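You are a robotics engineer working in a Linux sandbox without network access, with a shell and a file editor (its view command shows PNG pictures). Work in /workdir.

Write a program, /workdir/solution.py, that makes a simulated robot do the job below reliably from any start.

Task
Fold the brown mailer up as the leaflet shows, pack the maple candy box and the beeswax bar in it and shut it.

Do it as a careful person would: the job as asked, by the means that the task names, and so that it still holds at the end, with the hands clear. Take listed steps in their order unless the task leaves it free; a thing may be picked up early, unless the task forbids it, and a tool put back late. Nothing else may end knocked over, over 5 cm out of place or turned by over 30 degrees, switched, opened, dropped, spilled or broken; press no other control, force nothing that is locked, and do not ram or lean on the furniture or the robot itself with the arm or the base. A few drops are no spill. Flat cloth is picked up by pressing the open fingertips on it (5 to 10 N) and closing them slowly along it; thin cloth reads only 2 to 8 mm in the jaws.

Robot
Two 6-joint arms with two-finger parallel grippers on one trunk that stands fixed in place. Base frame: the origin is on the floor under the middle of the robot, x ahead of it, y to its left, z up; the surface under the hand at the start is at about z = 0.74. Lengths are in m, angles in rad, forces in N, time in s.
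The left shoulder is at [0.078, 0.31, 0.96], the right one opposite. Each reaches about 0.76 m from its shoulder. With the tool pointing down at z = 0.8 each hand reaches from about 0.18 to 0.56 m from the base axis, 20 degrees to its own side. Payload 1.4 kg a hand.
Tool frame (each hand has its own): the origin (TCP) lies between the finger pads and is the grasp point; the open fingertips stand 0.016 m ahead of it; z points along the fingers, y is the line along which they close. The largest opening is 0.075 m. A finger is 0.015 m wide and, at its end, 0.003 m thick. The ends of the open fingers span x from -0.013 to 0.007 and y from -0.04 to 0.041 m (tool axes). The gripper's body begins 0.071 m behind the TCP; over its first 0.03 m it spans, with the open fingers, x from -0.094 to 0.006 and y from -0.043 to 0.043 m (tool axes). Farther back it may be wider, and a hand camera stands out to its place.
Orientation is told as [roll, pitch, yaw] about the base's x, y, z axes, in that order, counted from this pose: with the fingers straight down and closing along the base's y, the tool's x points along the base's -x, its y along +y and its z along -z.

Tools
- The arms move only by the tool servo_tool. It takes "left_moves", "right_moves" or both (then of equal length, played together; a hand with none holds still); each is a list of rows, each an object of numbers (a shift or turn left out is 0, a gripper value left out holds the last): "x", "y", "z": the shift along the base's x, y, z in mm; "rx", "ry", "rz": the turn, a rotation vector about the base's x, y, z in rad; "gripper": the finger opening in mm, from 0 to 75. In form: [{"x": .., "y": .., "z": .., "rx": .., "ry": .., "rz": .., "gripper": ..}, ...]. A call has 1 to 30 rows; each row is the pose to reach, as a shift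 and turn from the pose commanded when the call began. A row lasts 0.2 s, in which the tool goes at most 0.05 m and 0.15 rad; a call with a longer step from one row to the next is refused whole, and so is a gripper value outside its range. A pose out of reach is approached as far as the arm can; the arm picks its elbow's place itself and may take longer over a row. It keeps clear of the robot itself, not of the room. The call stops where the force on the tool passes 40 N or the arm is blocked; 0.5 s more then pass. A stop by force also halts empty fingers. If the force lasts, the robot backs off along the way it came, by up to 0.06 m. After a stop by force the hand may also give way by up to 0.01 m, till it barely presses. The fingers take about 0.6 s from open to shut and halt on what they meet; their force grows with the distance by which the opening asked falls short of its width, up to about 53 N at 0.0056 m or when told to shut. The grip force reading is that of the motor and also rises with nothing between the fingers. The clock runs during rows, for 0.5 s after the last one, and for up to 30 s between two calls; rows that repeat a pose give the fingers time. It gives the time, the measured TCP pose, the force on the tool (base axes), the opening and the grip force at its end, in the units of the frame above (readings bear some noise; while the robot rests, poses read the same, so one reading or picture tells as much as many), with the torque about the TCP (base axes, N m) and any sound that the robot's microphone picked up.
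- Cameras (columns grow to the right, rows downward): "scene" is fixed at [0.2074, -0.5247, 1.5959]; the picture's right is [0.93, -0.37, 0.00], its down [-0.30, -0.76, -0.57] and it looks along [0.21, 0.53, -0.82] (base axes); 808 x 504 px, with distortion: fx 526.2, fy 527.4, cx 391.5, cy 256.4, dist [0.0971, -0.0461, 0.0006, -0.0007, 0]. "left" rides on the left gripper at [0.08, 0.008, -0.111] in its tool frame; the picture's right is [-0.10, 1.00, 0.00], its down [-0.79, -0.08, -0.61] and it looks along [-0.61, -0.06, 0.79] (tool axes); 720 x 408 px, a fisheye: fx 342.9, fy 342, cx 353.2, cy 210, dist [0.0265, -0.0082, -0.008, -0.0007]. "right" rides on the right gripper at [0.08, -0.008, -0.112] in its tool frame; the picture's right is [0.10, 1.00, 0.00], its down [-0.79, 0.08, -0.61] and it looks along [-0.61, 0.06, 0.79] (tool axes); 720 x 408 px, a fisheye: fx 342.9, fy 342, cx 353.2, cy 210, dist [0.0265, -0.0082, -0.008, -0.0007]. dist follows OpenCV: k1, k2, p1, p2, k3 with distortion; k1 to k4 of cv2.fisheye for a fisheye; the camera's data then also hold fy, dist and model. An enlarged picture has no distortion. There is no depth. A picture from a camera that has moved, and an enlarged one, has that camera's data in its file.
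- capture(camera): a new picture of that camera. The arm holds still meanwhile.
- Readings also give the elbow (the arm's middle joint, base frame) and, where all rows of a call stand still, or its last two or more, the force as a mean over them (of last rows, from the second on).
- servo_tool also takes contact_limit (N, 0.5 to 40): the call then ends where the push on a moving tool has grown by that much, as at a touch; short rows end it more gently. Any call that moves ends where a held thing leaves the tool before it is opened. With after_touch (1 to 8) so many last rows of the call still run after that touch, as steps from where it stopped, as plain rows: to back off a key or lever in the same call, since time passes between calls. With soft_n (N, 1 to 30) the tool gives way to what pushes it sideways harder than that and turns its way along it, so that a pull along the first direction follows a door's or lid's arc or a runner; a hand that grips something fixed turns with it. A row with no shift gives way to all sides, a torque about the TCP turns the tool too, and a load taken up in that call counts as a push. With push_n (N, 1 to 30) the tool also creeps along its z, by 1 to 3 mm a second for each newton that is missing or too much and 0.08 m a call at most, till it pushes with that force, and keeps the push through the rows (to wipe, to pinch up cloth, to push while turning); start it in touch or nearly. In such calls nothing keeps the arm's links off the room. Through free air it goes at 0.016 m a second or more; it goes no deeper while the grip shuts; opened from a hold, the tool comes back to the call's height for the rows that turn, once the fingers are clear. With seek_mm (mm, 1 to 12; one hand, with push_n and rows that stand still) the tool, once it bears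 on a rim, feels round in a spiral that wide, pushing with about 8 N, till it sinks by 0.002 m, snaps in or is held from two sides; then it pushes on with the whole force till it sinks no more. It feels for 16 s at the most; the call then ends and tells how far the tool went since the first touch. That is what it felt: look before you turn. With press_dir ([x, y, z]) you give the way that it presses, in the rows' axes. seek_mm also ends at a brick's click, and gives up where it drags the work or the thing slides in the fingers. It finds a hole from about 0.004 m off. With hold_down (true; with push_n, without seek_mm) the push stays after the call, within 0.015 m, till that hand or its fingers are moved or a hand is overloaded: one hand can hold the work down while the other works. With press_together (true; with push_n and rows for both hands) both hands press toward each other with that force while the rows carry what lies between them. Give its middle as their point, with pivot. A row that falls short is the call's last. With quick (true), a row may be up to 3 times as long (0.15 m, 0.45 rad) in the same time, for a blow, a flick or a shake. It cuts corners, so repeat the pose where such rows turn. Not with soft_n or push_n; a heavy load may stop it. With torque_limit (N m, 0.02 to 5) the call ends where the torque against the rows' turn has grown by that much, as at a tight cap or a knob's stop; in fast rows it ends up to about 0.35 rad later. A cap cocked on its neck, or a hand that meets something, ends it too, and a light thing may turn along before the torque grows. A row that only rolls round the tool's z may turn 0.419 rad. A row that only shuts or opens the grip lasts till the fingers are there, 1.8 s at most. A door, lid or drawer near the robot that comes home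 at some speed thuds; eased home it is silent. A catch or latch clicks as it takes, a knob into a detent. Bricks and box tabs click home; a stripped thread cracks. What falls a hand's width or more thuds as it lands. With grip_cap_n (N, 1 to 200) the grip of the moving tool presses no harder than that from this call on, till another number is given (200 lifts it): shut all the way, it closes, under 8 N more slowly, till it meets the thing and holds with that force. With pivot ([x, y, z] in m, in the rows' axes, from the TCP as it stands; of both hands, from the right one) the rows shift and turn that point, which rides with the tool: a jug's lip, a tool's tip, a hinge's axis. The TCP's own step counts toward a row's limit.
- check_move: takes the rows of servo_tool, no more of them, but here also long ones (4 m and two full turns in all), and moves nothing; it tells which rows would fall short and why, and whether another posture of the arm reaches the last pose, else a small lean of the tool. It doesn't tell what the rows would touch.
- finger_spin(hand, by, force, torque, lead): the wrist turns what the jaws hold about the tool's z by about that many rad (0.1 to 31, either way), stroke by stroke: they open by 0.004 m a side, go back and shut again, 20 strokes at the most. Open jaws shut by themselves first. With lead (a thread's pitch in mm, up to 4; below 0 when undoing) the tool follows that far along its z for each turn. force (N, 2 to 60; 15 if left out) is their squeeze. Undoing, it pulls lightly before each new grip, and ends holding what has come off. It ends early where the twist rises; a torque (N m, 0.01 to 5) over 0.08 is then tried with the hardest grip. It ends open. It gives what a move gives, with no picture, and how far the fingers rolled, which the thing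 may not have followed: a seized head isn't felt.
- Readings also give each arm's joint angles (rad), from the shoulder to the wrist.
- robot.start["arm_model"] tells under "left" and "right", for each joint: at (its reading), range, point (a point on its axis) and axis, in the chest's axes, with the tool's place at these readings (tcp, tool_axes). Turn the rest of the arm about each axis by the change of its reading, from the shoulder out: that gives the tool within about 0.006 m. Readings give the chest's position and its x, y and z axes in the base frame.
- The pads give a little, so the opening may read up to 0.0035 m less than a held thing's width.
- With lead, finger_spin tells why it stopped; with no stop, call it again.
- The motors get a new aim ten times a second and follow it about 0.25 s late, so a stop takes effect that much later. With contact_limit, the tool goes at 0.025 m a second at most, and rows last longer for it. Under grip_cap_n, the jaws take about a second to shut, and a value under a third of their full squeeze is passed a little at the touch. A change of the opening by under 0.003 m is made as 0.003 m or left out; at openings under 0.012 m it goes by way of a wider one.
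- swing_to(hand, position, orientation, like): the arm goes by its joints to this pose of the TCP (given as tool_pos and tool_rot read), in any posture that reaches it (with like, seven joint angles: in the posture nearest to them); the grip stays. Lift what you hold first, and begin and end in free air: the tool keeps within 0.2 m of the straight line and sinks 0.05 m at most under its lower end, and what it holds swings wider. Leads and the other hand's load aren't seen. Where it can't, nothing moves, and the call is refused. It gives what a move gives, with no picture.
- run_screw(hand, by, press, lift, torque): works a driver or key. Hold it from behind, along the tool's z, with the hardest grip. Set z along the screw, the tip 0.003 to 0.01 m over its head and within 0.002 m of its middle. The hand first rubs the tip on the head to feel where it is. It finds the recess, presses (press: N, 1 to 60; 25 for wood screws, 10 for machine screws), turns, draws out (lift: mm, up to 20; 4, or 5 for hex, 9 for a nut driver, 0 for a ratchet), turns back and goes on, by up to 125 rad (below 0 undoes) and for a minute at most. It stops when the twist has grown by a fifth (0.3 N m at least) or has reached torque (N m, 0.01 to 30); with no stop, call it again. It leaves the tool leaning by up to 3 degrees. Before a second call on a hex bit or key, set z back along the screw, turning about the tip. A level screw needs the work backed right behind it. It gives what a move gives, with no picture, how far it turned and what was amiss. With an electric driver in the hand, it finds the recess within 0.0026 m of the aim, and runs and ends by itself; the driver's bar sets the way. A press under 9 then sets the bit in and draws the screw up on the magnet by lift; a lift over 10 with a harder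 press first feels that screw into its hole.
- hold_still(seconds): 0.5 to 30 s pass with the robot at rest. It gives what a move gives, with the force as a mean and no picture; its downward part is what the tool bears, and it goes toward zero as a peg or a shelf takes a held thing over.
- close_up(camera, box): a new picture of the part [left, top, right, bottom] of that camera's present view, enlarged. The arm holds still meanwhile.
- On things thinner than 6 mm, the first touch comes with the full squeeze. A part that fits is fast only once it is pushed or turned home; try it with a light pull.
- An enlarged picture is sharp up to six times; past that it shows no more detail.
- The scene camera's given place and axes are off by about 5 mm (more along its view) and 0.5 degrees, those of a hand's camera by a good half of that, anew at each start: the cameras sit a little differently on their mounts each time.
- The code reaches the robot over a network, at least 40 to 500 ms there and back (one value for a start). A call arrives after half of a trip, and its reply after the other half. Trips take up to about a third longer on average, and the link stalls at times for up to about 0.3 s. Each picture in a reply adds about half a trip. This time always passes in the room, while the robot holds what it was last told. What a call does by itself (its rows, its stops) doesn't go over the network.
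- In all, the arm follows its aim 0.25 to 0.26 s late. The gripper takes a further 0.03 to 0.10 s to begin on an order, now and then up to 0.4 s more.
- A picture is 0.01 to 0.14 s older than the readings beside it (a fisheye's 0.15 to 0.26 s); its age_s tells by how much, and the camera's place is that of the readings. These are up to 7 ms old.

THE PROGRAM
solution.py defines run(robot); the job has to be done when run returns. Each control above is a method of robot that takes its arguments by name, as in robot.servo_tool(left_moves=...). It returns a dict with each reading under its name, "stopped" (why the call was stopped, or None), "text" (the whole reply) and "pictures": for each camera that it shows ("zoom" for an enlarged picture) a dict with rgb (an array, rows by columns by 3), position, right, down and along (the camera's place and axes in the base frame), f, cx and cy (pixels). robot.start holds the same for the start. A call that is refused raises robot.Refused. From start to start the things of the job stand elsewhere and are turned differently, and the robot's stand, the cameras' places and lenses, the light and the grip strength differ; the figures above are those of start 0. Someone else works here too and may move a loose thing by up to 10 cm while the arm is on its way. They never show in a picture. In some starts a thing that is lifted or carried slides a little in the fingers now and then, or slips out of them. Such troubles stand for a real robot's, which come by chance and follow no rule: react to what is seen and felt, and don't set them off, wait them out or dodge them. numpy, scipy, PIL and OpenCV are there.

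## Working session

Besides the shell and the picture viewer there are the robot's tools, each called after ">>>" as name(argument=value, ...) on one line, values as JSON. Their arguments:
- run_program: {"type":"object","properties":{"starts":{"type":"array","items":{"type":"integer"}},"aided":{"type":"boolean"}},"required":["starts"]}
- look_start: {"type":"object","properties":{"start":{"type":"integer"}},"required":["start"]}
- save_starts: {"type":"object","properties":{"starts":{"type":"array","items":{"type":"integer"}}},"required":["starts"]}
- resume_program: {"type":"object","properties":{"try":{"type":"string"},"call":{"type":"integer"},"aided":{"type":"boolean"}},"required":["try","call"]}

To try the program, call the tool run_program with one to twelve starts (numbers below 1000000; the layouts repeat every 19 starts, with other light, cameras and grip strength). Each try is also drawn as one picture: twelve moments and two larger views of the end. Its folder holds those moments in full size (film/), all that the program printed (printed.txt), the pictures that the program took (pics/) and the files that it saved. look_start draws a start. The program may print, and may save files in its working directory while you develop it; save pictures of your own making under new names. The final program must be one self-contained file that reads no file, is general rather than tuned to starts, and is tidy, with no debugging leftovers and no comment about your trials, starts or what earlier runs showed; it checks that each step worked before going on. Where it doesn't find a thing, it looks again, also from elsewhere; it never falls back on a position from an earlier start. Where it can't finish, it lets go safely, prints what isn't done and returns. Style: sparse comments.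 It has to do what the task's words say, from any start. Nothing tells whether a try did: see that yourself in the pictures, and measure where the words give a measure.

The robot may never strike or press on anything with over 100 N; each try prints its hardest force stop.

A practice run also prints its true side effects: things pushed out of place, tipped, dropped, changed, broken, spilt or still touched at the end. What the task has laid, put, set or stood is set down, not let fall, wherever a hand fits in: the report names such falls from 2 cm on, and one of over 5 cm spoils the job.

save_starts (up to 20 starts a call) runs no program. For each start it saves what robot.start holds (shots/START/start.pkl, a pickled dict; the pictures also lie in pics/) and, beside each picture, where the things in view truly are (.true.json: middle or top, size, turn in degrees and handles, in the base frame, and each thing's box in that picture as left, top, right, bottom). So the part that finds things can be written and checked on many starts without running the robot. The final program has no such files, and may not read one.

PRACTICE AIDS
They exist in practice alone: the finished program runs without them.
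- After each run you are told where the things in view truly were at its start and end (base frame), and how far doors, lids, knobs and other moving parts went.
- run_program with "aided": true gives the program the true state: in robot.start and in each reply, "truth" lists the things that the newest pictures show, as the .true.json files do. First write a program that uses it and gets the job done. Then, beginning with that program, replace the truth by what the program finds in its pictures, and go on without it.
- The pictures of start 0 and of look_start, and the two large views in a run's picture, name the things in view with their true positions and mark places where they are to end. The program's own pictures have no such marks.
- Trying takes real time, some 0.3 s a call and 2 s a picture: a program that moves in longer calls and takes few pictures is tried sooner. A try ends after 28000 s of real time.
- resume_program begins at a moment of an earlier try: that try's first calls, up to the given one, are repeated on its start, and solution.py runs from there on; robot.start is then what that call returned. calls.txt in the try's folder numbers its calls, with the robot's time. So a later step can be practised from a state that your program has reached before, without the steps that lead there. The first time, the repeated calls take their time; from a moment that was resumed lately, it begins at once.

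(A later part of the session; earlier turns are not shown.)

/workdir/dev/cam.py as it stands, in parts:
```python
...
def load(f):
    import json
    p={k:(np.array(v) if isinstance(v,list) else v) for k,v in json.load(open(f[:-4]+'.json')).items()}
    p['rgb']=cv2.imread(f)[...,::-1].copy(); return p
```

```bash
cd /workdir && cat src/c_vision.py && cat dev/mk.py && cat dev/harness.py
```

```text
# ---------------------------------------------------------------- seeing

def warmth_of(rgb):
    return (rgb[..., 0] - rgb[..., 2]) / (rgb[..., 0] + rgb[..., 2] + 10)


class View:
    """A picture, its colours balanced on the blue table top, and its camera."""

    def __init__(self, picture, pose=None):
        self.lens = picture
        self.p, self.R = pose or (np.array(picture['position']) * 1000, Rotation.from_matrix(
            np.c_[picture['right'], picture['down'], picture['along']]).as_matrix())
        self.rgb = cv2.GaussianBlur(picture['rgb'].astype(np.float32), (0, 0), 0.7)
        warmth = warmth_of(self.rgb)
        self.rgb *= [78, 101, 130] / np.median(self.rgb[warmth < np.percentile(warmth, 5) + 0.08], 0)
        self.warmth = warmth_of(self.rgb)
        red, _, blue = np.moveaxis(self.rgb, 2, 0)
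        card = (self.warmth > 0.12) & (self.warmth < 0.4)
        self.blueness = blue - red * (np.median(blue[card] / red[card]) if card.any() else 0.6)

    def pixels(self, points, pose=None):
        p, R = pose or (self.p, self.R)
        x, y, z = np.moveaxis((points - p) @ R, -1, 0)
        k = self.lens.get('dist', [0] * 4)
        if self.lens.get('model') == 'fisheye':
            r = np.hypot(x, y) + 1e-9
            angle = np.minimum(np.arctan2(r, z), 1.45)
            gain = angle * np.polyval([*k[::-1], 1], angle ** 2) / r
            x, y = x * gain, y * gain
        else:
            x, y = x / z, y / z
            r2 = np.minimum(x * x + y * y, 1.2)
            gain = 1 + k[0] * r2 + k[1] * r2 ** 2 + 2 * k[2] * y + 2 * k[3] * x
            x, y = x * gain + k[3] * r2, y * gain + k[2] * r2
        f = self.lens['f']
        return np.stack([x * f + self.lens['cx'], y * self.lens.get('fy', f) + self.lens['cy']], -1)


def sample(image, pixels):
    return map_coordinates(image, [pixels[..., 1], pixels[..., 0]], order=1)


def match_edges(mailer, view, reach):
    """Where the mailer's outline meets the blue table top near where it is expected."""
    half = UP * CARD / 2
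    middle, along, out, over, under = view.pixels(mailer.placed(RIM_PANEL, np.array(
        [RIM, RIM + np.cross(RIM_OUT, UP), RIM + RIM_OUT, RIM + half, RIM - half])))
    normal = (along - middle)[:, ::-1] * [1, -1]
    normal *= (np.sign(((out - middle) * normal).sum(1)) / (norm(normal) + 1e-9))[:, None]
    upper = (((over - under) * normal).sum(1) > 0)[:, None]
    edge = np.where(upper, over, under)
    cover = np.zeros(view.warmth.shape, np.uint8)
    for number in range(len(PANELS)):
        for face in (over, under):
            cv2.fillPoly(cover, [np.round(face[RIM_PANEL == number]).astype(np.int32)], 1)
    free = np.flatnonzero(sample(cover, edge + normal * 3) + sample(cover, edge + normal * 7) == 0)
    steps = np.arange(-reach - 3, reach + 3.1, 0.5)
    line = edge[free, None] + steps[:, None] * normal[free, None]
    warmth, blueness = sample(view.warmth, line), sample(view.blueness, line)
    level = (blueness[:, :-13] + blueness[:, 13:]) / 2
    before, after = level - blueness[:, 6:-7], level - blueness[:, 7:-6]
    crossing = (warmth[:, :-13] > 0.08) & (warmth[:, 13:] < -0.1) & (before > 0) & (after <= 0)
    offsets = np.where(crossing, steps[6:-7] + 0.5 * before / (np.abs(before - after) + 1e-9), 1e3)
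    offset = offsets[np.arange(len(free)), np.abs(offsets).argmin(1)]
    found, offset = free[offset < 1e3], offset[offset < 1e3]
    return (RIM_PANEL[found], (RIM + np.where(upper, half, -half))[found],
            edge[found] + normal[found] * offset[:, None], normal[found])


def fit(mailer, views, spread, slack=(0.7, 0.12), reaches=(20, 12, 7, 4, 3)):
    """Moves the values named in spread, and each camera within its slack, till the outline fits the pictures.

    Returns the mailer and the number of outline points that fit; the views are corrected in place."""
    poses = [(view.p, view.R) for view in views]
    scale = np.r_[list(spread.values()), np.tile(np.repeat(slack, 3), len(views))]

    def unpack(x):
        x = x * scale
        changed = mailer.changed({key: mailer[key] + dx for key, dx in zip(spread, x)})
        return changed, [(p + dx[:3], turn(np.radians(dx[3:])) @ R)
                         for (p, R), dx in zip(poses, x[len(spread):].reshape(-1, 6))]

    def misses(x):
        changed, cameras = unpack(x)
        return np.concatenate([((view.pixels(changed.placed(panel, points), camera) - pixels) * normal).sum(1)
                               for view, camera, (panel, points, pixels, normal) in zip(views, cameras, matches)])

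    x, fitted = np.zeros(len(scale)), mailer
    for reach in reaches:
        matches = [match_edges(fitted, view, reach) for view in views]
        r = misses(x)
        J = np.array([misses(x + e * 1e-3) - r for e in np.eye(len(x))]).T / 1e-3
        step = np.zeros(len(x))
        for _ in range(8):
            weight = 1 / np.hypot(1, (r + J @ step) * 8 / reach) / (reach / 3) ** 2
            step = -np.linalg.solve(J.T * weight @ J + np.eye(len(x)), J.T @ (weight * r) + x)
        x = x + step
        fitted, cameras = unpack(x)
        for view, camera in zip(views, cameras):
            view.p, view.R = camera
    return fitted, int((np.abs(misses(x)) < 0.8).sum())


CELL = 4
GRID = np.stack([*np.meshgrid(np.arange(-100, 1000, CELL), np.arange(-700, 700, CELL), indexing='ij')], -1)
GRID = np.concatenate([GRID, np.full((*GRID.shape[:2], 1), TABLE)], -1)


def find_blank(views):
    """The flat blank's place, by sliding its shape over the part of the table that is within reach."""
    warmth = np.array([sample(view.warmth, view.pixels(GRID)) for view in views]) * (norm(GRID[..., :2]) < 750)
    card, blue = np.float32((warmth > 0.08) & (warmth < 0.45)).sum(0), np.float32(warmth < -0.1).sum(0)
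    results = []
    for yaw in range(-60, 61, 4):
        shape = np.zeros((161, 161), np.float32)
        for _, _, _, outline in PANELS.values():
            cv2.fillPoly(shape, [np.round((outline @ Rz(yaw)[:2, :2].T)[:, ::-1] / CELL + 80).astype(np.int32)], 1)
        margin = cv2.dilate(shape, np.ones((11, 11))) - shape
        score = cv2.filter2D(card - 3 * blue, -1, shape) + cv2.filter2D(2 * (blue - card), -1, margin)
        results.append((score.max(), *GRID[np.unravel_index(score.argmax(), score.shape)][:2], yaw))
    return Mailer(dict(zip(('x', 'y', 'yaw'), max(results)[1:])))


def patches(warmth, likeness):
    """Places that may be the item: those in its colour, alone and with all that adjoins them on the blue table."""
    blobs = cv2.connectedComponents(np.uint8(warmth > -0.02))[1]
    for level in (1, 0.7):
        own = (warmth > 0.2) & (likeness > level)
        specks = cv2.connectedComponents(np.uint8(own))[1]
        own &= np.bincount(specks.ravel())[specks] > 7
        count, groups = cv2.connectedComponents(cv2.dilate(np.uint8(own), np.ones((33, 33))))
        for patch in (own & (groups == group) for group in range(1, count)):
            if patch.sum() >= 20:
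                yield from (shape for shape in (patch, np.isin(blobs, blobs[patch])) if shape.sum() <= 4000)


def find_item(item, view, floor=0):
    """By how many mm the item's outline misses the likeliest patch in the picture, and its place there."""
    fine = cv2.resize(GRID, None, fx=2, fy=2) + UP * floor
    pixels = view.pixels(fine)
    warmth = sample(view.warmth, pixels)
    redness = sample(view.rgb @ np.float32([1, -2, 1]) / (view.rgb.sum(2) + 15), pixels)
    ways = np.array([Rz(angle)[0] for angle in range(0, 360, 10)])
    turned = np.array([item.corners @ Rz(yaw).T for yaw in range(180)])
    results = [(np.inf, 0, 0, 0)]
    for shape in patches(warmth, item.colour[0] * warmth + item.colour[1] * redness):
        extent, middle = (fine[shape] @ ways.T).max(0), fine[shape].mean(0)
        for _ in range(3):
            rays = middle + turned - view.p
            shadows = view.p + rays * (middle[2] - view.p[2]) / rays[..., 2:]
            misses = extent - (shadows @ ways.T).max(1)
            shifts = misses @ ways * 2 / len(ways)
            errors = np.sqrt(((misses - shifts @ ways.T) ** 2).mean(1))
            middle = middle + shifts[errors.argmin()]
        results.append((errors.min(), *middle[:2], errors.argmin()))
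    return min(results)[0], Place(*min(results)[1:])


# ---------------------------------------------------------------- measuring the folded mailer

def hidden(frames, points, eye):
    """Which points have card between them and the eye."""
    R, t = frames
    eyes, ends = ((eye - t)[:, None] @ R), (points - t[:, None]) @ R
    share = (CARD / 2 - ends[..., 2]) / (eyes[..., 2] - ends[..., 2] + 1e-9)
    panel, point = np.nonzero((share > 0.004) & (share < 1))
    hits = ends[panel, point, :2] + (eyes[panel, 0, :2] - ends[panel, point, :2]) * share[panel, point, None]
    u, v = np.clip(hits + 300.5, 0, 599).astype(int).T
    return np.bincount(point[FLAT[u, v] == panel], minlength=len(points)) > 0


def halved(image):
    return cv2.resize(np.float32(image), None, fx=0.5, fy=0.5, interpolation=cv2.INTER_AREA)


class Evidence:
    """What a picture says for and against a shape of the mailer."""

    def __init__(self, view, bare):
        self.view = view
        table, inside = np.zeros(view.warmth.shape, np.uint8), cv2.erode(np.uint8(bare), np.ones((9, 9)))
        for border in cv2.findContours(inside, cv2.RETR_EXTERNAL, cv2.CHAIN_APPROX_NONE)[0]:
            cv2.fillPoly(table, [np.int32(view.pixels(GRID[border[:, 0, 1], border[:, 0, 0]]))], 1)
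        card = (view.warmth > 0.09) & (view.warmth < 0.5)
        self.card = halved(card * table)
        self.area = halved(card * (0.2 + 0.8 * table) - (view.warmth < -0.11))
        light = np.log(cv2.GaussianBlur(view.rgb[..., 0], (0, 0), 0.7) + 50)
        slopes = [cv2.Sobel(light, -1, *order) / 8 / P['cap'] for order in ((1, 0), (0, 1))]
        ridges = cv2.Canny(*[np.int16(100 * slope) for slope in slopes], P['lo'], P['hi'], L2gradient=True) > 0
        edges = ridges * np.hypot(*slopes).clip(0, 1)
        self.edges = cv2.dilate(np.float32(card), np.ones((3, 3))) * (edges - cv2.blur(edges, (15, 15)) - P['bias'])

    def cover(self, rim):
        cover = np.zeros(self.area.shape, np.float32)
        for outline in np.split(np.int32(self.view.pixels(rim) * 8 - 4), RIM_STARTS):
            cv2.fillPoly(cover, [outline], 1, shift=4)
        return cover

    def covered(self, rim):
        """Card under the shape, less blue table under it, in pixels."""
        return 4 * np.vdot(self.cover(rim), self.area)

    def traced(self, frames, strokes):
        """How much of the visible edges runs along steps in brightness, in pixels."""
        band = np.zeros(self.edges.shape, np.float32)
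        seen = ~hidden(frames, strokes.mean(1), self.view.p)
        cv2.polylines(band, np.int32(self.view.pixels(strokes[seen]) * 16), False, 1, 2, shift=4)
        return np.vdot(band, self.edges)

    def misfit(self, rim):
        """The area in pixels, slivers aside, of card left out of the shape and of table within it."""
        cover = self.cover(rim)
        wrong = np.where(cover > 0, -self.area, self.card * cv2.dilate(cover, np.ones((25, 25)))) > 0.5
        return 4 * int(cv2.morphologyEx(np.uint8(wrong), cv2.MORPH_OPEN, np.ones((3, 3))).sum())


P = dict(cap=0.035, bias=0.03, edge=5, prior=2, firm=6, lo=20, hi=45)  #D


def measure(before, expected, views, bare):
    """The shape of the mailer that the pictures bear out best, and the share of the card in them that it explains."""
    proofs = [Evidence(view, bare) for view in views]
    hoped, free = before.changed(expected), before.free_hinges()

    def merit(m, edges=True):
        rim = m.placed(RIM_PANEL, RIM)
        total = sum(proof.covered(rim) for proof in proofs) - 200 * max(0, TABLE - 3 - rim[:, 2].min())
        if edges:
            frames = tuple(map(np.array, zip(*m.frames().values())))
            strokes = m.placed(RIM_PANEL, RIM + np.cross(RIM_OUT, UP) * [[[1.5]], [[-1.5]]]).swapaxes(0, 1)
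            total += P['edge'] * sum(proof.traced(frames, strokes) for proof in proofs)
        return total - sum(abs(m[key] - hoped[key]) * (P['prior'] if key in expected else P['firm']) for key in free)

    def climb(m, moves, steps, edges):
        best = merit(m, edges)
        for step, move, sign in itertools.product(steps, moves, (1, -1)):
            while True:
                trial = m.moved({key: sign * step * share for key, share in move.items()})
                value = merit(trial, edges)
                if value <= best:
                    break
                m, best = trial, value
        return m

    def roughly(m):
        m = max((m.moved({'x': x, 'y': y}) for x, y in itertools.product((0, 45, -45, 90, -90), repeat=2)),
                key=lambda m: merit(m, False))
        return climb(climb(m, slides, (24, 12, 6), False), slides + hinges, (12, 6, 6, 3), False)

    slides = [{'x': 1}, {'y': 1}, {'yaw': 0.5}]
    hinges = [{key: 1} for key in free] + [{'back': 1, 'lid': -1}, {'lid': 1, 'tuck': -1}]
    spread = {'x': 10, 'y': 10, 'yaw': 5} | {key: 4 for key in free}
    poses = [(view.p, view.R) for view in views]
    m = max((roughly(before.toward(expected, t)) for t in ((1, 0.5, 0) if expected else [0])), key=merit)
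    m = fit(m, views, spread, reaches=(10, 6, 4))[0]
    for key in free:
        m = max((m.moved({key: turned}) for turned in range(-48, 49, 4)), key=merit)
    m = climb(m, hinges, (3, 1.5), True)
    for view, pose in zip(views, poses):
        view.p, view.R = pose
    m = fit(m, views, spread, reaches=(6, 4, 3))[0]
    return m, sum(proof.misfit(m.placed(RIM_PANEL, RIM)) for proof in proofs)
# usage: mk.py [last-step|-] [run mark]
import sys,glob,pickle,base64,os
a=sys.argv[1:]; src=''.join(open(f).read() for f in sorted(glob.glob('src/*.py')))
res=None
if len(a)>1:
    d=glob.glob(f'runs/{a[1]}' if '_' in a[1] else f'runs/{a[1]}*')[0]; M,_=pickle.load(open(d+'/log.pkl','rb')); n,s=M[a[2]]; res=(a[2],n,base64.b64encode(s).decode()); print('resume',os.path.basename(d),n)
src+=open('dev/harness.py').read()+f"\nRESUME={res!r}\nLAST={(a[0] if a and a[0]!='-' else None)!r}\nTRIES={os.environ.get('TRIES',2)}\nFAULT={os.environ.get('FAULT','')!r}\n"
compile(src,'solution.py','exec'); open('solution.py','w').write(src)

# ---- dev harness
import sys, zlib, pickle, time, base64, traceback
np.set_printoptions(precision=1, suppress=True, linewidth=220)
TN={'front':'front wall','back':'back wall','lid':'lid','tuck':'tuck flap'}
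for _s,_n in ((1,'left'),(-1,'right')):
    for _k,_t in (('front ear','front ear'),('back ear','back ear'),('outer','outer wall'),('top','wall top'),('inner','inner wall'),('wing','lid wing')): TN[_k,_s]=_n+' '+_t
def short(k): return k if isinstance(k,str) else 'RL'[k[1]>0]+''.join(w[0] for w in k[0].split())
class Proxy:
    def __init__(s,robot,n0=0):
        s.r=robot; s.start=robot.start; s.Refused=robot.Refused; s.n=n0; s.T={}; s.seen={}; s.log=[]; s.note(robot.start); s.time=robot.start['time']
    def note(s,r):
        if 'truth' in r: s.seen={t['name']:t for t in r['truth']}; s.T.update(s.seen)
    def __getattr__(s,name):
        def f(**kw):
            r=getattr(s.r,name)(**kw); s.n+=1; s.note(r); s.time=r.get('time',s.time)
            if name in ('servo_tool','hold_still','swing_to'):
                extra=[l for l in r['text'].split('\n') if not l.startswith(('time','left_','right_','chest','left joints','right joints','stops so'))]
                extra=[l for l in extra if 'held thing left' not in l]
                if extra: print('   !!',s.n,extra)
            s.log.append((s.n,name,{k:v for k,v in r.items() if k!='pictures'}))
            return r
        return f
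def true_mailer(job):
    T=job.robot.T; m=T['brown mailer']; S=job.robot.seen
    M=Mailer(dict(x=m['centre'][0]*1000,y=m['centre'][1]*1000,yaw=m['yaw']+90) | {k:T['brown mailer '+n]['now'] for k,n in TN.items() if 'brown mailer '+n in T})
    seen=[k for k,n in TN.items() if 'brown mailer '+n in S]; un=list({PANELS[k][0] for k in seen}-set(seen)-{'base'})+([] if 'brown mailer' in S else ['x','y','yaw'])
    if un and seen:
        def res(z):
            F=M.changed(dict(zip(un,z))).frames(); r=[(z-[M[k] for k in un])*.02]
            for k in seen:
                R,t=F[k]; _,h,o,_=PANELS[k]; ax=R@[o[1],-o[0],0]; s=S['brown mailer '+TN[k]]
                r+=[np.cross(np.array(s['pivot'])*1000-R@h-t,ax),np.cross(s['axis'],ax)*60]
            return np.concatenate(r)
        M=M.changed(dict(zip(un,least_squares(res,[M[k]+.01 for k in un],diff_step=None,method='lm').x)))
        for k in un:
            if k in TN and 'brown mailer '+TN[k] in T: T['brown mailer '+TN[k]]['now']=M[k]
    return M
def say(job,tag,arm=None,finger=0):
    T=job.robot.T; m=T.get('brown mailer'); s=f'{job.robot.n:3d} {job.robot.time:5.0f}s {tag:10s}'
    if arm:
        S=np.array([1,arm.side,1]); s+=f' {arm.name[0]} {job.m.local(arm.p+arm.R[:,1]*arm.side*finger*arm.gap/2)*S} e{(arm.p-arm.aim.p)@job.m.R*S} F{arm.force@job.m.R*S} g{arm.gap:.0f}'
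    if m:
        t=true_mailer(job); s+=f" | {t['x']:.0f},{t['y']:.0f},{m['centre'][2]*1000-741:.0f},{t['yaw']:.0f}d,t{m['tilt']} "+' '.join(f"{short(k)}={t[k]:.0f}"+('' if 'brown mailer '+n in job.robot.seen else '?') for k,n in TN.items() if abs(t[k]-LASTSAID.get(k,0))>1.4 or ('MARK' in tag and abs(t[k])>1.5)); LASTSAID.update({k:t[k] for k in TN if abs(t[k]-LASTSAID.get(k,0))>1.4})
    print(s)
MARKS={}; LASTSAID={}; LOOKS=[]; DRY=False
def gauge(j):
    if j.robot.T:
        t=true_mailer(j); j.gauge=(t['x'],t['y'],j.m['x']-t['x'],j.m['y']-t['y'],j.m['yaw']-t['yaw']); print('gauge',np.array(j.gauge))
def gauged(j,p):
    x0,y0,dx,dy,da=j.gauge; return Rz(da)@(p-[x0,y0,0])+[x0+dx,y0+dy,0]
def true_now(j):
    t=true_mailer(j); p=gauged(j,t.origin); return t.changed(dict(x=p[0],y=p[1],yaw=t['yaw']+j.gauge[4]))
def keep(v): return dict(lens={k:x for k,x in v.lens.items() if k!='rgb'},jpg=cv2.imencode('.jpg',v.lens['rgb'],[1,96,cv2.IMWRITE_JPEG_SAMPLING_FACTOR,0x111111])[1],p=v.p.copy(),R=v.R.copy(),arms=v.arms)
VIEWS=[]
def dev_view(j,arm,v):
    if sys._getframe(2).f_code.co_name not in ('look','calibrate','find_mailer') and j.robot.T:
        VIEWS.append(dict(keep(v),step=j.step,by=sys._getframe(2).f_code.co_name,side=arm.side,tool=(arm.p,arm.R,arm.gap),n=j.robot.n,m=j.m.values,items=true_items(j)))
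def true_items(j): return {it.name:(gauged(j,np.array(j.robot.T[it.name]['centre'])*1000),j.robot.T[it.name],it.name in j.robot.seen) for it in j.items if it.name in j.robot.T}
def dev_look(j,kept,expected,misfit):
    t=true_now(j) if j.robot.T else j.m; LOOKS.append(dict(step=j.step,views=kept,before=j.seen.values,prior=j.seen.values,truth=t.values,expected=dict(expected),n=j.robot.n,items=true_items(j)))
    m=j.m; err=np.array([m[k]-t[k] for k in ('x','y','yaw')]); bad=' '.join(f"{short(k)} {t[k]:.0f}{m[k]-t[k]:+.0f}" for k in t.free_hinges() if abs(m[k]-t[k])>6.5)
    print('   SAW' if bad or np.abs(err).max()>2.2 or misfit>3000 else '   saw',j.step,len(LOOKS)-1,misfit,err,bad)
def dev_item(j,item,error,near,out):
    t=j.robot.T.get(item.name); s=f'   item {item.name[:5]} err {error:.1f} near {near} out {out} at {item.place.origin[:2]}'
    if t: s+=f" off {(item.place.origin-gauged(j,np.array(t['centre'])*1000))[:2]} {(item.place.yaw-t['yaw']+90)%180-90:.0f}"
    print(s)
def dev_move(j,paths):
    for arm,aims in paths.items():
        o=j.other(arm); oa=paths.get(o,[o.aim])
        r=min((arm.room(a),i) for i,a in enumerate(aims)); b=min((room_between(arm.balls(a),o.balls(oa[min(i,len(oa)-1)])),i) for i,a in enumerate(aims))
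        if r[0]<15 or b[0]<10: print(f'   tight {arm.name} room {r[0]:.0f}@{r[1]} arms {b[0]:.0f}@{b[1]}',inverse(arm.side,aims[r[1]].p,aims[r[1]].R)[0].round(2).tolist())
_go=Hands.go
def fine_go(self,arm,*aims,**k):
    if 'fine' in FAULT and sys._getframe(1).f_code.co_name in FAULT:
        for i,a in enumerate(aims): _go(self,arm,a,**(k if i==len(aims)-1 else {})); say(self,f'  .{i}',arm)
    else: _go(self,arm,*aims,**k)
Hands.go=fine_go
def plain(o):
    if isinstance(o,(Aim,Place,Arm,Item)): return ('@'+type(o).__name__,plain(o.__dict__))
    if isinstance(o,dict): return {k:plain(v) for k,v in o.items() if k not in ('rgb','robot','reply') and not (k in ('left','right') and isinstance(v,Arm))}
    if isinstance(o,list): return [plain(v) for v in o]
    return o
def unplain(o):
    if isinstance(o,tuple) and len(o)==2 and isinstance(o[0],str) and o[0][0]=='@':
        x=object.__new__(globals()[o[0][1:]]); x.__dict__.update(unplain(o[1])); return x
    if isinstance(o,dict): return {k:unplain(v) for k,v in o.items()}
    if isinstance(o,list): return [unplain(v) for v in o]
    return o
def mark(job,name):
    MARKS[name]=(job.robot.n,zlib.compress(pickle.dumps((plain(job.__dict__),job.robot.T)))); say(job,'= '+name)
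TAGS='cal parkC parkB back front earsR earsL stand rollL rollR packC packB wings wingL wingR tuck shut'.split()
def restored(robot):
    d,T=pickle.loads(zlib.decompress(base64.b64decode(RESUME[2]))); job=object.__new__(Job); job.clicks=0; job.leeway=14; job.hope={}; job.__dict__.update(unplain(d)); job.seen=job.m; job.robot=robot; robot.T={**T,**robot.T}; job.left,job.right=job.arms
    return job
def todo(job): return list(zip(TAGS,job.steps()))[TAGS.index(RESUME[0])+1 if RESUME else 0:TAGS.index(LAST)+1 if LAST else None]
def run(robot):
    t0=time.time(); job=restored(Proxy(robot,RESUME[1])) if RESUME else Job(Proxy(robot))
    try:
        for job.step,step in todo(job):
            retry(*step[1:],TRIES,job.recover); mark(job,job.step)
    except Exception as e:
        print('FAILED',job.step,e if isinstance(e,Trouble) else traceback.format_exc()[-700:]); say(job,'failed')
    pickle.dump((MARKS,job.robot.log),open('log.pkl','wb')); pickle.dump(LOOKS,open('looks.pkl','wb')); pickle.dump(VIEWS,open('views.pkl','wb'))
    print('real',round(time.time()-t0)); print(' '*2500)
```

```bash
cd /workdir && for d in runs/101_*; do echo "--- $d"; sed -n '/= wings/,/= wingR/p' $d/printed.txt | grep -E "held|RETRY|= wing" | cut -c1-150; done
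```

```text
--- runs/101_start40
351   916s = wings    | 375,4,0,0d,t0 Lw=48 Rw=49
356   941s held       l [ 45.7  31.6 123.5] e[ 0.1  1.6 -2.2] F[-2.   2.1 -0.8] g25 | 375,3,3,0d,t2 Lw=153 Rt=95 Ri=86
364   953s = wingL    | 375,2,0,0d,t0 lid=-4? Lw=90
369   978s held       r [ 46.9  33.3 123.4] e[ 0.9  3.3 -2.4] F[-1.1  1.3 -1. ] g25 | 376,4,4,1d,t2 lid=-2 Lt=95 Li=86 Rw=150
   RETRY crease_wing 1
382  1014s held       r [ 48.5  34.  123.7] e[ 0.4  4.  -2.1] F[-1.9  0.3 -0.4] g22 | 376,5,0,1d,t0 Rw=157
390  1026s = wingR    | 376,5,0,2d,t0 Rw=94
--- runs/101_start42
333   914s = wings    | 399,3,0,0d,t0 Lw=48 Rw=48
338   938s held       l [ 45.5  32.4 123.7] e[ 0.7  2.4 -1.9] F[-1.2  1.   0.6] g25 | 399,1,3,0d,t1 lid=-2 Lw=151 Rt=95 Ri=85
346   951s = wingL    | 399,1,1,0d,t0 Lw=89
351   975s held       r [ 43.5  31.3 123.8] e[-1.6  1.3 -2. ] F[-2.6  1.   1.8] g25 | 399,1,0,0d,t0 Rw=155
359   987s = wingR    | 399,1,0,0d,t0 Rw=92
--- runs/101_start48
316   798s = wings    | 386,1,0,0d,t0 Lw=48 Rw=49
321   821s held       l [ 43.8  32.5 123.2] e[-0.2  2.5 -2.3] F[-1.9  1.5  0. ] g25 | 386,0,2,0d,t1 Lw=151 Rt=95 Ri=86
   RETRY crease_wing 1
334   855s held       l [ 45.9  30.9 125.9] e[-1.2  0.9  0.1] F[-2.  -0.1  1.4] g22 | 386,0,0,0d,t0 Lw=157
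342   866s = wingL    | 386,0,1,0d,t0 Lw=94
347   889s held       r [ 44.4  32.2 125.2] e[-1.8  2.2 -0.7] F[-3.2 -0.7  0.4] g25 | 386,0,1,0d,t0 lid=-1 Rw=155
   RETRY crease_wing 1
360   923s held       r [ 46.3  30.7 125.1] e[-0.7  0.7 -0.6] F[-1.8  0.3  0.4] g22 | 387,0,0,0d,t0 Rw=158
368   934s = wingR    | 386,-1,0,0d,t0 Rw=92
--- runs/101_start49
352   904s = wings    | 384,2,0,0d,t0 Lw=49 Rw=47
357   928s held       l [ 43.8  33.1 122.6] e[ 0.2  3.1 -2.9] F[-1.1  2.4  0.3] g25 | 384,1,2,0d,t1 Lw=152 Rt=95 Ri=86
365   940s = wingL    | 384,1,1,0d,t0 lid=-3? Lw=90
370   964s held       r [ 46.3  32.  124.6] e[ 0.7  2.  -1.2] F[-1.8  1.1  0.9] g25 | 384,1,0,0d,t0 Rw=155
378   976s = wingR    | 384,0,0,0d,t0 Rw=92
--- runs/101_start50
317   837s = wings    | 378,5,0,1d,t0 back=90 Lw=48 Rw=48
322   861s held       l [ 44.6  31.8 124. ] e[-0.1  1.8 -1.6] F[-2.4  1.1  1. ] g25 | 378,5,0,1d,t0 Lw=154 Rt=95 Ri=85
330   873s = wingL    | 378,5,1,1d,t0 lid=-4 Lw=91
335   896s held       r [ 46.   30.4 124.5] e[-0.2  0.4 -1.4] F[-1.8  0.6  1.1] g25 | 378,5,0,1d,t0 Rw=155
   RETRY crease_wing 1
348   932s held       r [ 47.   29.4 124.9] e[-0.8 -0.6 -0.9] F[-1.6  0.4  0.2] g22 | 378,5,0,1d,t0 Rw=158
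356   944s = wingR    | 378,5,0,1d,t0 Rw=93
--- runs/101_start51
302   730s = wings    | 380,5,0,1d,t0 Lw=48 Rw=48
307   753s held       l [ 44.2  31.9 123.1] e[-0.3  1.9 -2.5] F[-1.5  1.9  0.4] g25 | 380,4,3,1d,t1 lid=-2 Lw=152 Rt=95 Ri=85
   RETRY crease_wing 1
320   786s held       l [ 47.   30.7 124.7] e[-0.3  0.7 -1. ] F[-2.6  0.6  1. ] g22 | 380,4,0,1d,t0 Lw=158
   RETRY crease_wing 2
333   819s held       l [ 48.6  29.4 125.1] e[-0.5 -0.6 -0.6] F[-2.2  0.3  0.5] g19 | 380,3,0,1d,t0 Lw=162
   RETRY crease_wing 3
346   852s held       l [ 69.2  46.5 128.9] e[18.5 16.5  3.2] F[-0.1  4.8  2. ] g16 | 393,-8,6,-7d,t4 back=88? lid=3 Lw=108 Rw=57
354   863s = wingL    | 392,-8,1,-6d,t0 back=90? Lw=97 Rw=45
370   908s held       r [ 40.1  31.8 124. ] e[-1.6  1.8 -1. ] F[-1.   1.1  0.7] g25 | 378,-1,3,0d,t2 Lt=95 Li=85 Rw=152
378   918s = wingR    | 378,-1,1,0d,t0 lid=-2? Rw=90
--- runs/101_start52
310   756s = wings    | 384,-1,0,-3d,t0 Lw=49 Rw=48
315   779s held       l [ 43.2  31.7 124.9] e[-0.8  1.7 -0.6] F[-2.1  1.1  0.7] g25 | 385,-2,3,-3d,t2 Lw=150 Rt=95 Ri=86
323   790s = wingL    | 385,-2,1,-3d,t0 lid=-2 Lw=89
328   812s held       r [ 45.   33.5 123.4] e[ 0.6  3.5 -2.2] F[-1.8  1.8  0.4] g25 | 385,-1,5,-3d,t3 Lt=95 Li=86 Rw=150
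   RETRY crease_wing 1
341   845s held       r [ 45.   31.  124.2] e[-2.6  1.  -1.6] F[-2.1  0.7  0.3] g20 | 385,-1,0,-3d,t0 lid=0 Rw=161
349   856s = wingR    | 385,-2,0,-3d,t0 lid=-2 Lt=93 Rw=96
--- runs/101_start53
325   804s = wings    | 389,1,0,2d,t0 Lw=47 Rw=50
330   826s held       l [ 44.7  32.9 123.1] e[-0.3  2.9 -2.6] F[-1.1  2.8  0.1] g24 | 389,-1,5,2d,t3 Lw=150 Rt=95 Ri=85
338   837s = wingL    | 389,-1,1,2d,t0 lid=-3? Lw=89
343   859s held       r [ 44.3  32.4 125.5] e[-0.5  2.4 -0.2] F[-2.2  1.8  1.7] g24 | 389,-1,0,2d,t0 lid=-2 Rw=155
   RETRY crease_wing 1
356   892s held       r [ 48.4  32.  125.5] e[ 0.9  2.  -0.3] F[-2.5  0.   1.4] g22 | 389,-1,0,2d,t0 lid=-3 Rw=158
364   903s = wingR    | 389,-1,0,2d,t0 Rw=90
--- runs/101_start54
304   737s = wings    | 386,-5,0,-1d,t0 Lw=49 Rw=48
309   760s held       l [ 44.5  32.3 124.4] e[ 0.8  2.3 -1. ] F[-1.8  0.9  0.8] g25 | 386,-6,4,-1d,t2 lid=-2 Lw=150 Rt=95 Ri=85
   RETRY crease_wing 1
322   792s held       l [ 47.1  32.5 124.4] e[ 0.6  2.5 -1.2] F[-2.1  1.2  0.4] g22 | 386,-7,2,-1d,t1 back=91? Lw=156
330   803s = wingL    | 385,-7,1,-1d,t0 lid=-4 Lw=93
335   825s held       r [ 50.1  34.  128.4] e[4.2 4.  2.6] F[-2.1  1.8  0.3] g25 | 375,30,1,5d,t0 lid=14
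   RETRY crease_wing 1
359   881s held       r [ 42.8  33.2 124.6] e[ 0.8  3.2 -0.3] F[-2.1 -0.7  0.7] g22 | 371,-3,0,1d,t0 Rw=158
367   892s = wingR    | 371,-3,0,1d,t0 lid=-1 Rw=94
--- runs/101_start55
369   865s = wings    | 379,-1,0,-2d,t0 back=90? Lw=48 Rw=48
374   888s held       l [ 44.7  32.7 123.5] e[ 0.7  2.7 -2. ] F[-2.6  0.5  1.4] g25 | 379,0,0,-2d,t0 Lw=154
382   898s = wingL    | 379,0,0,-2d,t0 lid=-2? Lw=88
387   921s held       r [ 45.5  33.4 124.7] e[ 0.7  3.4 -0.9] F[-1.9  1.   1.6] g23 | 380,2,6,-1d,t4 lid=0 Lt=95 Li=86 Ro=92? Rw=151
   RETRY crease_wing 1
400   954s held       r [ 44.4  30.9 125.5] e[0.4 0.9 0.2] F[-1.4  0.5  1.1] g20 | 381,2,0,-1d,t0 Lt=93 Rw=160
408   964s = wingR    | 381,2,0,-1d,t0 Rw=95
```

```bash
cd /workdir && sed -n '/= tuck/,$p' runs/101_start52/printed.txt | cut -c1-190 | head -50
```

```text
364   898s = tuck     | 385,-2,0,-3d,t0 back=91? lid=-12 tuck=75
366   905s hold       l [-27.2  80.9  70.6] e[ 0.8 -1.6  0.6] F[-1.6 -0.4 18.3] g20 | 385,-2,0,-3d,t0 
369   913s 12 110 0.0 r [ 27.2  -5.1 145.6] e[ 5.  -5.1  3.8] F[-2.5  1.1  1.8] g45 | 385,-2,0,-3d,t0 lid=4 tuck=114
370   915s 25 112 -0.5 r [  8.1  -4.9 130.7] e[ 0.4 -4.9  6. ] F[-2.1  0.9  3. ] g54 | 385,-2,0,-3d,t0 lid=18 tuck=110
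371   916s 33 117 -0.3 r [  0.3  -3.5 121.4] e[ 0.4 -3.5  5.1] F[ 0.6 -1.5  3. ] g48 | 384,-2,0,-3d,t0 lid=28 tuck=117
372   917s 39 124 -0.3 r [  2.   -3.1 116.4] e[ 6.  -3.1  7.6] F[ 0.8 -1.5  3.3] g41 | 384,-2,0,-4d,t0 tuck=129
373   918s 43 128 -0.5 r [  2.8  -1.9 112.9] e[ 8.4 -1.9  8.6] F[ 0.8 -1.   3.5] g41 | 383,-2,0,-4d,t0 tuck=134
374   920s 52 124 -0.5 r [  3.   -2.4 107.8] e[15.5 -2.4 13.2] F[ 1.7 -1.4  3. ] g43 | 383,-2,0,-4d,t0 
   saw shut 20 0 [-1.   1.5  0.5] 
   RETRY shut_lid 1
385   939s hold       r [-26.4  82.5  69.4] e[ 1.6  0.  -0.6] F[-0.9 -1.1 16.4] g20 | 382,-3,0,-5d,t0 lid=4 tuck=78
388   954s held       l [ 52.7  43.3 128.1] e[16.3 13.3  4.1] F[-1.   3.9  2.2] g25 | 395,-16,9,-15d,t5 lid=12 Lw=107
   saw shut 21 0 [ 0.7  0.5 -0.1] 
399   975s take front r [-54.4  46.2  32. ] e[-0.4  1.2 -2.4] F[ 0.5 -0.   0.1] g2 | 395,-15,1,-15d,t0 lid=1 tuck=81? Lw=89
401   979s moved      | 376,-1,0,-1d,t0 tuck=78
   saw shut 22 0 [-0.9  0.4 -0.1] 
409   995s hold       l [-28.6  81.6  70.8] e[-0.6 -0.9  0.8] F[-0.5  2.  20.3] g20 | 376,-1,0,-1d,t0 
412  1002s 12 110 0.0 r [ 18.4  -1.5 142.3] e[-3.7 -1.5  0.5] F[-3.4  0.1  2.5] g46 | 376,-1,0,-1d,t0 lid=12 tuck=108
413  1003s 25 112 0.4 r [  7.6  -1.7 126.3] e[-0.1 -1.7  1.5] F[-1.   0.4  2.5] g54 | 376,-1,0,-1d,t0 lid=21 tuck=112
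414  1004s 33 117 0.3 r [  0.6  -1.1 117. ] e[ 0.7 -1.1  0.7] F[ 1.2 -0.7  2.6] g48 | 376,-1,0,-1d,t0 lid=30 tuck=120
415  1005s 39 124 0.1 r [  0.6  -0.2 111.6] e[ 4.7 -0.2  2.7] F[ 1.8 -1.   1.7] g44 | 376,-1,0,-2d,t0 lid=32 tuck=128
416  1006s 43 128 -0.5 r [ -0.7  -0.7 108.4] e[ 4.9 -0.7  4.2] F[ 1.6 -1.2  1.6] g38 | 375,-1,0,-2d,t0 lid=35 tuck=134
417  1007s 52 124 -0.5 r [ -6.4  -0.8 101.1] e[ 6.2 -0.8  6.5] F[ 1.2 -1.3  3.2] g42 | 375,-1,0,-2d,t0 lid=41 tuck=131
418  1008s 62 121 -0.5 r [-15.9  -0.6  87. ] e[ 1.9 -0.6  4.5] F[ 1.3 -2.1  2.2] g46 | 375,-1,0,-2d,t0 lid=54 tuck=126
419  1009s 69 119 -0.5 r [-23.2   0.   69.4] e[-3.   0.  -4.2] F[0.2 0.1 3.7] g46 | 375,-1,0,-2d,t0 lid=72 tuck=120
421  1021s held       r [-32.8   0.3  62.3] e[10.6  0.3 -3.6] F[ 1.1  1.  11.8] g75 | 375,-1,0,-2d,t0 lid=91 tuck=88
   saw shut 23 0 [-1.6  0.6  0.5] 
430  1032s = shut     | 376,-1,0,-2d,t0 
real 1544
                                                                                                                                                                                              
```

```bash
cd /workdir && sed -n '/= wings/,/= wingL/p' runs/101_start51/printed.txt | cut -c1-170; echo; sed -n '/= wingL/,/= wingR/p' runs/101_start54/printed.txt | cut -c1-170; cat dev/lg.py; cat dev/q0.py; cat dev/q3.py
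```

```text
302   730s = wings    | 380,5,0,1d,t0 Lw=48 Rw=48
304   739s hold       r [-27.1  80.1  71.5] e[ 0.9 -2.4  1.5] F[-0.7 -0.1 16.8] g20 | 380,5,0,1d,t0 
307   753s held       l [ 44.2  31.9 123.1] e[-0.3  1.9 -2.5] F[-1.5  1.9  0.4] g25 | 380,4,3,1d,t1 lid=-2 Lw=152 Rt=95 Ri=85
   saw wingL 15 48 [-0.1  1.2  0.9] 
   RETRY crease_wing 1
317   771s hold       r [-24.8  80.5  70.9] e[ 3.2 -2.   0.9] F[ 0.4 -1.1 17.6] g20 | 380,4,0,1d,t0 lid=-4 Lw=80
320   786s held       l [ 47.   30.7 124.7] e[-0.3  0.7 -1. ] F[-2.6  0.6  1. ] g22 | 380,4,0,1d,t0 Lw=158
   saw wingL 16 60 [0.1 1.5 0.8] 
   RETRY crease_wing 2
330   804s hold       r [-27.   80.9  71.3] e[ 1.  -1.6  1.3] F[-0.3 -1.1 17.2] g20 | 380,3,0,1d,t0 Lw=84
333   819s held       l [ 48.6  29.4 125.1] e[-0.5 -0.6 -0.6] F[-2.2  0.3  0.5] g19 | 380,3,0,1d,t0 Lw=162
   saw wingL 17 60 [-0.1  2.   1. ] 
   RETRY crease_wing 3
343   838s hold       r [-25.6  80.8  71.1] e[ 2.4 -1.7  1.1] F[-0.5 -1.7 17.8] g20 | 380,3,0,1d,t0 Lw=79
346   852s held       l [ 69.2  46.5 128.9] e[18.5 16.5  3.2] F[-0.1  4.8  2. ] g16 | 393,-8,6,-7d,t4 back=88? lid=3 Lw=108 Rw=57
   saw wingL 18 72 [0.1 1.  0. ] 
354   863s = wingL    | 392,-8,1,-6d,t0 back=90? Lw=97 Rw=45

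330   803s = wingL    | 385,-7,1,-1d,t0 lid=-4 Lw=93
332   811s hold       l [-60.1 115.9  13.9] e[-32.1  33.4 -56.1] F[-0.4 -0.4  0.8] g20 | 385,-7,1,-1d,t0 
335   825s held       r [ 50.1  34.  128.4] e[4.2 4.  2.6] F[-2.1  1.8  0.3] g25 | 375,30,1,5d,t0 lid=14
   saw wingR 17 0 [-0.7  0.4 -0.5] 
   RETRY crease_wing 1
346   847s take front r [-53.9  45.2  33.3] e[ 0.4  0.2 -1.1] F[ 1.5 -0.5  2.3] g2 | 350,-7,0,4d,t0 lid=2
348   851s moved      | 371,-3,0,1d,t0 
   saw wingR 18 0 [-0.8 -0.3 -0.4] 
356   866s hold       l [-26.3  83.6  69.9] e[ 1.7  1.1 -0.1] F[-0.6  1.3 18.2] g20 | 371,-3,0,1d,t0 
359   881s held       r [ 42.8  33.2 124.6] e[ 0.8  3.2 -0.3] F[-2.1 -0.7  0.7] g22 | 371,-3,0,1d,t0 Rw=158
   saw wingR 19 0 [-0.6 -0.7 -0.2] 
367   892s = wingR    | 371,-3,0,1d,t0 lid=-1 Rw=94
import pickle,sys,numpy as np
np.set_printoptions(precision=0,suppress=True,linewidth=200)
M,L=pickle.load(open(f'runs/{sys.argv[1]}/log.pkl','rb'))
for n,name,r in L:
    if int(sys.argv[2])<=n<=int(sys.argv[3]):
        T={t['name']:t for t in r.get('truth',[])}; m=T.get('brown mailer'); s=f"{n} {name[:5]} {r.get('time',0):.1f}"
        if 'left_tool_pos' in r and name!='capture':
            for a in ('left','right'): s+=f" {a[0]}{np.array(r[a+'_tool_pos'])*1000-[0,0,740]} F{np.array(r[a+'_wrist_force'])} g{r[a+'_finger_gap']*1000:.0f}"+(f" q{r[a+'_joint angles']}" if len(sys.argv)>4 else '')
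        if m: s+=f" | {np.array(m['centre'])*1000-[0,0,741]} t{m['tilt']} y{m['yaw']+90}"
        print(s,' '.join(f"{k[13:18]}={T[k]['now']}" for k in ('brown mailer front wall','brown mailer back wall','brown mailer lid','brown mailer tuck flap') if k in T))
import sys,os,json,pickle
exec(open('/workdir/solution.py').read())
_p=open('/workdir/dev/plan.py').read().replace("exec(open('/workdir/src/a_core.py').read())",''); _g=dict(globals()); exec(_p,_g)
class Stub:
    n=0; time=0; T={}
r=Stub(); r.start=pickle.load(open('shots/4/start.pkl','rb')); job=Job(r)
def cc(m,a,aim,n=3):
    q,_=inverse(a.side,aim.p,aim.R); B=_g['dense'](a.side,q,aim.gap,0,20)
    d={short(k):v for k,v in _g['card_clear'](m,B[:-34]).items()}|{'b/'+short(k):v for k,v in _g['card_clear'](m,a.balls(aim)[40:]).items()}
    return f'room {a.room(aim):.0f} {q.round(2).tolist()} '+' '.join(f'{k}:{v:.0f}' for k,v in sorted(d.items(),key=lambda kv:kv[1])[:n])
exec(open('/workdir/dev/q0.py').read())
m0=Mailer(dict(x=382,y=0,yaw=0,front=89,back=90,lid=2,tuck=0)|rolled_wall(1)|rolled_wall(-1)|{('wing',1):155,('wing',-1):155})
for x,y,yaw in ((370,-8,-4),(394,8,4),(370,8,4),(394,-8,-4)):
  for arm in job.arms:
    for v in (140,24):
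        m=m0.changed(dict(x=x,y=y,yaw=yaw)); a=job.at(arm,178,v,0,out=90,near=-22,gap=24,finger=1,panel='lid',m=m); print(x,yaw,arm.name,v,cc(m,arm,a,6))
arm=job.right; wing=('wing',-1)
for x,y,yaw in ((373,-8,-4),(397,8,4),(373,8,4)):
  for back in (62,76):
    for tilt,db in ((55,15),(65,5)):
        job.m=m=Mailer(dict(x=x,y=y,yaw=yaw,back=back,lid=-30))
        angles = {'back': back+db, 'lid': -30 - 0.4 * tilt, wing: 35}
        a=job.on_wing(arm, angles).turned(m.world([-54, 0, 1.4]), turn(-m.R[:, 1] * np.radians(tilt)))
        h=job.at(job.left,-78,30,5,out=48,spin=90,yaw=22,gap=20)
        B=m.changed(angles).balls(); piv=m.world([-54,0,1.4]); B[:,:3]=piv+(B[:,:3]-piv)@turn(-m.R[:, 1] * np.radians(tilt)).T
        print(x,yaw,back,tilt,m.local(a.p),round(arm.room(a)),inverse(-1,a.p,a.R)[0],'arms',round(room_between(arm.balls(a),job.left.balls(h))),'box-holder',round(room_between(B,job.left.balls(h)[16:])))
```

```bash
cd /workdir && cat > dev/lw.py <<'E'
import pickle,sys,numpy as np
np.set_printoptions(precision=0,suppress=True,linewidth=200)
M,L=pickle.load(open(f'runs/{sys.argv[1]}/log.pkl','rb'))
for n,name,r in L:
    if int(sys.argv[2])<=n<=int(sys.argv[3]):
        T={t['name']:t for t in r.get('truth',[])}; m=T.get('brown mailer'); s=f"{n} {name[:5]} {r.get('time',0):.1f}"
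        if 'left_tool_pos' in r and name!='capture':
            for a in ('left','right'): s+=f" {a[0]}{np.array(r[a+'_tool_pos'])*1000-[0,0,740]} g{r[a+'_finger_gap']*1000:.0f}"
        if m: s+=f" | {np.array(m['centre'])*1000-[0,0,741]} t{m['tilt']} y{m['yaw']+90}"
        print(s,' '.join(f"{k[13:18]}={T[k]['now']}" for k in ('brown mailer lid','brown mailer left lid wing','brown mailer right lid wing') if k in T), r.get('stopped') or '')
E
python3 dev/lw.py 101_start51 305 340; echo; python3 dev/lw.py 101_start53 342 350; echo; python3 dev/lg.py 101_start54 330 334
```

```text
305 servo 740.9 l[428. 163. 133.] g34 r[356. -89.  79.] g20 | [380.   5.   0.] t0 y1.0 left =48.2 right=48.2 
306 servo 745.1 l[426.  54. 130.] g25 r[356. -89.  78.] g20 | [380.   4.   3.] t2 y1.0 lid=-2.1 left =151.8 right=48.1 
307 hold_ 752.7 l[426.  54. 130.] g25 r[356. -89.  78.] g20 | [380.   4.   3.] t1 y1.0 lid=-2.0 left =151.8 right=48.1 
308 servo 754.6 l[413. 151. 137.] g68 r[356. -88.  78.] g20 | [380.   4.   1.] t0 y1.0 left =80.5 right=48.1 
309 servo 756.2 l[408. 152. 135.] g68 r[358. -87.  97.] g20 | [380.   4.   1.] t0 y1.0 left =80.5 right=48.1 
310 servo 760.1 l[334. 137. 292.] g74 r[ 338. -126.  289.] g75 | [380.   4.   1.] t0 y1.0 lid=-3.5 left =80.5 right=48.1 
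311 captu 0.0 | [380.   4.   1.] t0 y1.0 lid=-3.5 left =80.5 right=48.1 
312 captu 0.0 | [380.   4.   1.] t0 y1.0 lid=-3.3006413755766326 left =80.5 right=48.1 
313 servo 763.5 l[385. 204. 153.] g74 r[ 401. -191.  151.] g75 | [380.   4.   1.] t0 y1.0 left =80.5 right=48.1 
314 captu 0.0 | [380.   4.   1.] t0 y1.0 left =80.5 right=48.1 
315 captu 0.0 | [380.   4.   1.] t0 y1.0 left =80.5 right=48.1 
316 servo 768.7 l[385. 204. 153.] g74 r[ 353. -104.  103.] g20 | [380.   4.   1.] t0 y1.0 lid=-3.5 left =80.5 right=48.1 
317 servo 771.4 l[385. 204. 153.] g74 r[358. -91.  78.] g20 | [380.   4.   0.] t0 y1.0 lid=-3.5 left =80.5 right=48.1 
318 servo 773.7 l[428. 163. 132.] g34 r[358. -90.  78.] g20 | [380.   4.   0.] t0 y1.0 lid=-3.5 left =80.5 right=48.1 
319 servo 777.9 l[429.  53. 131.] g22 r[358. -90.  78.] g20 | [380.   4.   0.] t0 y1.0 lid=-2.4 left =158.1 right=48.0 
320 hold_ 785.5 l[429.  53. 131.] g22 r[358. -90.  78.] g20 | [380.   4.   0.] t0 y1.0 lid=-2.4 left =158.1 right=48.0 
321 servo 787.4 l[412. 151. 134.] g68 r[358. -90.  78.] g20 | [380.   4.   0.] t0 y1.0 left =83.9 right=48.0 
322 servo 789.0 l[408. 151. 134.] g68 r[362. -87. 100.] g20 | [380.   3.   1.] t0 y1.0 left =83.9 right=48.0 
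323 servo 792.9 l[334. 133. 291.] g74 r[ 340. -125.  290.] g75 | [380.   3.   1.] t0 y1.0 lid=-3.6 left =83.9 right=48.0 
324 captu 0.0 | [380.   3.   1.] t0 y1.0 lid=-3.6 left =83.9 right=48.0 
325 captu 0.0 | [380.   3.   1.] t0 y1.0 lid=-4.061857303328797 left =83.9 right=48.0 
326 servo 796.4 l[388. 206. 151.] g74 r[ 395. -195.  150.] g75 | [380.   3.   1.] t0 y1.0 left =83.9 right=48.0 
327 captu 0.0 | [380.   3.   1.] t0 y1.0 left =83.9 right=48.0 
328 captu 0.0 | [380.   3.   1.] t0 y1.0 left =83.9 right=48.0 
329 servo 801.9 l[388. 206. 151.] g74 r[ 356. -109.  102.] g20 | [380.   3.   1.] t0 y1.0 lid=-3.6 left =83.9 right=48.0 
330 servo 804.5 l[388. 206. 151.] g74 r[356. -92.  79.] g20 | [380.   3.   0.] t0 y1.0 lid=-3.6 left =83.9 right=48.0 
331 servo 806.9 l[430. 162. 130.] g35 r[356. -91.  78.] g20 | [380.   3.   0.] t0 y1.0 left =83.9 right=48.0 
332 servo 811.1 l[431.  52. 131.] g19 r[356. -91.  78.] g20 | [380.   3.   1.] t0 y1.0 lid=-3.2 left =161.9 right=48.0 
333 hold_ 818.7 l[431.  52. 131.] g19 r[356. -91.  78.] g20 | [380.   3.   0.] t0 y1.0 lid=-3.2 left =161.9 right=48.0 
334 servo 820.8 l[415. 149. 136.] g68 r[356. -91.  78.] g20 | [380.   3.   0.] t0 y1.0 left =78.8 right=48.0 
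335 servo 822.4 l[411. 149. 135.] g68 r[360. -89.  98.] g20 | [380.   3.   1.] t0 y1.0 left =78.8 right=48.0 
336 servo 826.3 l[334. 133. 290.] g74 r[ 339. -126.  290.] g75 | [380.   3.   1.] t0 y1.0 lid=-3.6 left =78.8 right=48.0 
337 captu 0.0 | [380.   3.   1.] t0 y1.0 lid=-3.6 left =78.8 right=48.0 
338 captu 0.0 | [380.   3.   1.] t0 y1.0 lid=-3.6144727609708758 left =78.8 right=48.0 
339 servo 829.8 l[391. 204. 152.] g74 r[ 399. -193.  152.] g75 | [380.   3.   1.] t0 y1.0 left =78.8 right=48.0 
340 captu 0.0 | [380.   3.   1.] t0 y1.0 left =78.8 right=48.0 

342 servo 851.8 l[354.  94.  78.] g20 r[433. -47. 134.] g24 | [389.  -1.   1.] t0 y2.0 lid=-1.5 left =88.7 right=155.0 
343 hold_ 859.3 l[354.  94.  78.] g20 r[433. -47. 134.] g24 | [389.  -1.   0.] t0 y2.0 lid=-1.5 left =88.7 right=155.0 
344 servo 861.2 l[354.  94.  78.] g20 r[ 426. -146.  137.] g68 | [389.  -1.   0.] t0 y2.0 left =88.7 right=80.8 
345 servo 863.0 l[360.  91. 105.] g20 r[ 422. -147.  136.] g68 | [389.  -1.   0.] t0 y2.0 left =88.7 right=80.8 
346 servo 866.9 l[336. 123. 296.] g75 r[ 347. -132.  293.] g74 | [389.  -1.   0.] t0 y2.0 lid=-2.8 left =88.7 right=80.8 
347 captu 0.0 | [389.  -1.   0.] t0 y2.0 lid=-2.8 left =88.7 right=80.8 
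348 captu 0.0 | [389.  -1.   0.] t0 y2.0 lid=-2.8458910843381826 left =88.7 right=80.8 
349 servo 870.3 l[396. 199. 155.] g75 r[ 406. -200.  155.] g74 | [389.  -1.   0.] t0 y2.0 left =88.7 right=80.8 
350 captu 0.0 | [389.  -1.   0.] t0 y2.0 left =88.7 right=80.8 

330 captu 0.0 | [385.  -7.   1.] t0 y-1.0 lid=-3.8
331 servo 808.2 l[362. 106. 102.] F[0. 1. 1.] g20 r[ 391. -209.  152.] F[-1.  0. -0.] g75 | [385.  -7.   1.] t0 y-1.0 front=89.5 back =90.92868626120784 lid=-3.7329058663627634
332 servo 810.9 l[332. 122.  25.] F[-0. -0.  1.] g20 r[ 391. -209.  152.] F[-2. -0. -1.] g75 | [385.  -7.   1.] t0 y-1.0 front=89.5
333 servo 813.2 l[332. 123.  24.] F[0. 0. 1.] g20 r[ 434. -166.  131.] F[-2.  1.  0.] g34 | [385.  -7.   1.] t0 y-1.0 front=89.5
334 servo 817.4 l[326. 129.  20.] F[-1.  2.  1.] g20 r[434. -60. 133.] F[-2. -2.  1.] g25 | [376.  30.   1.] t0 y5.0 front=89.5 lid=13.6
```

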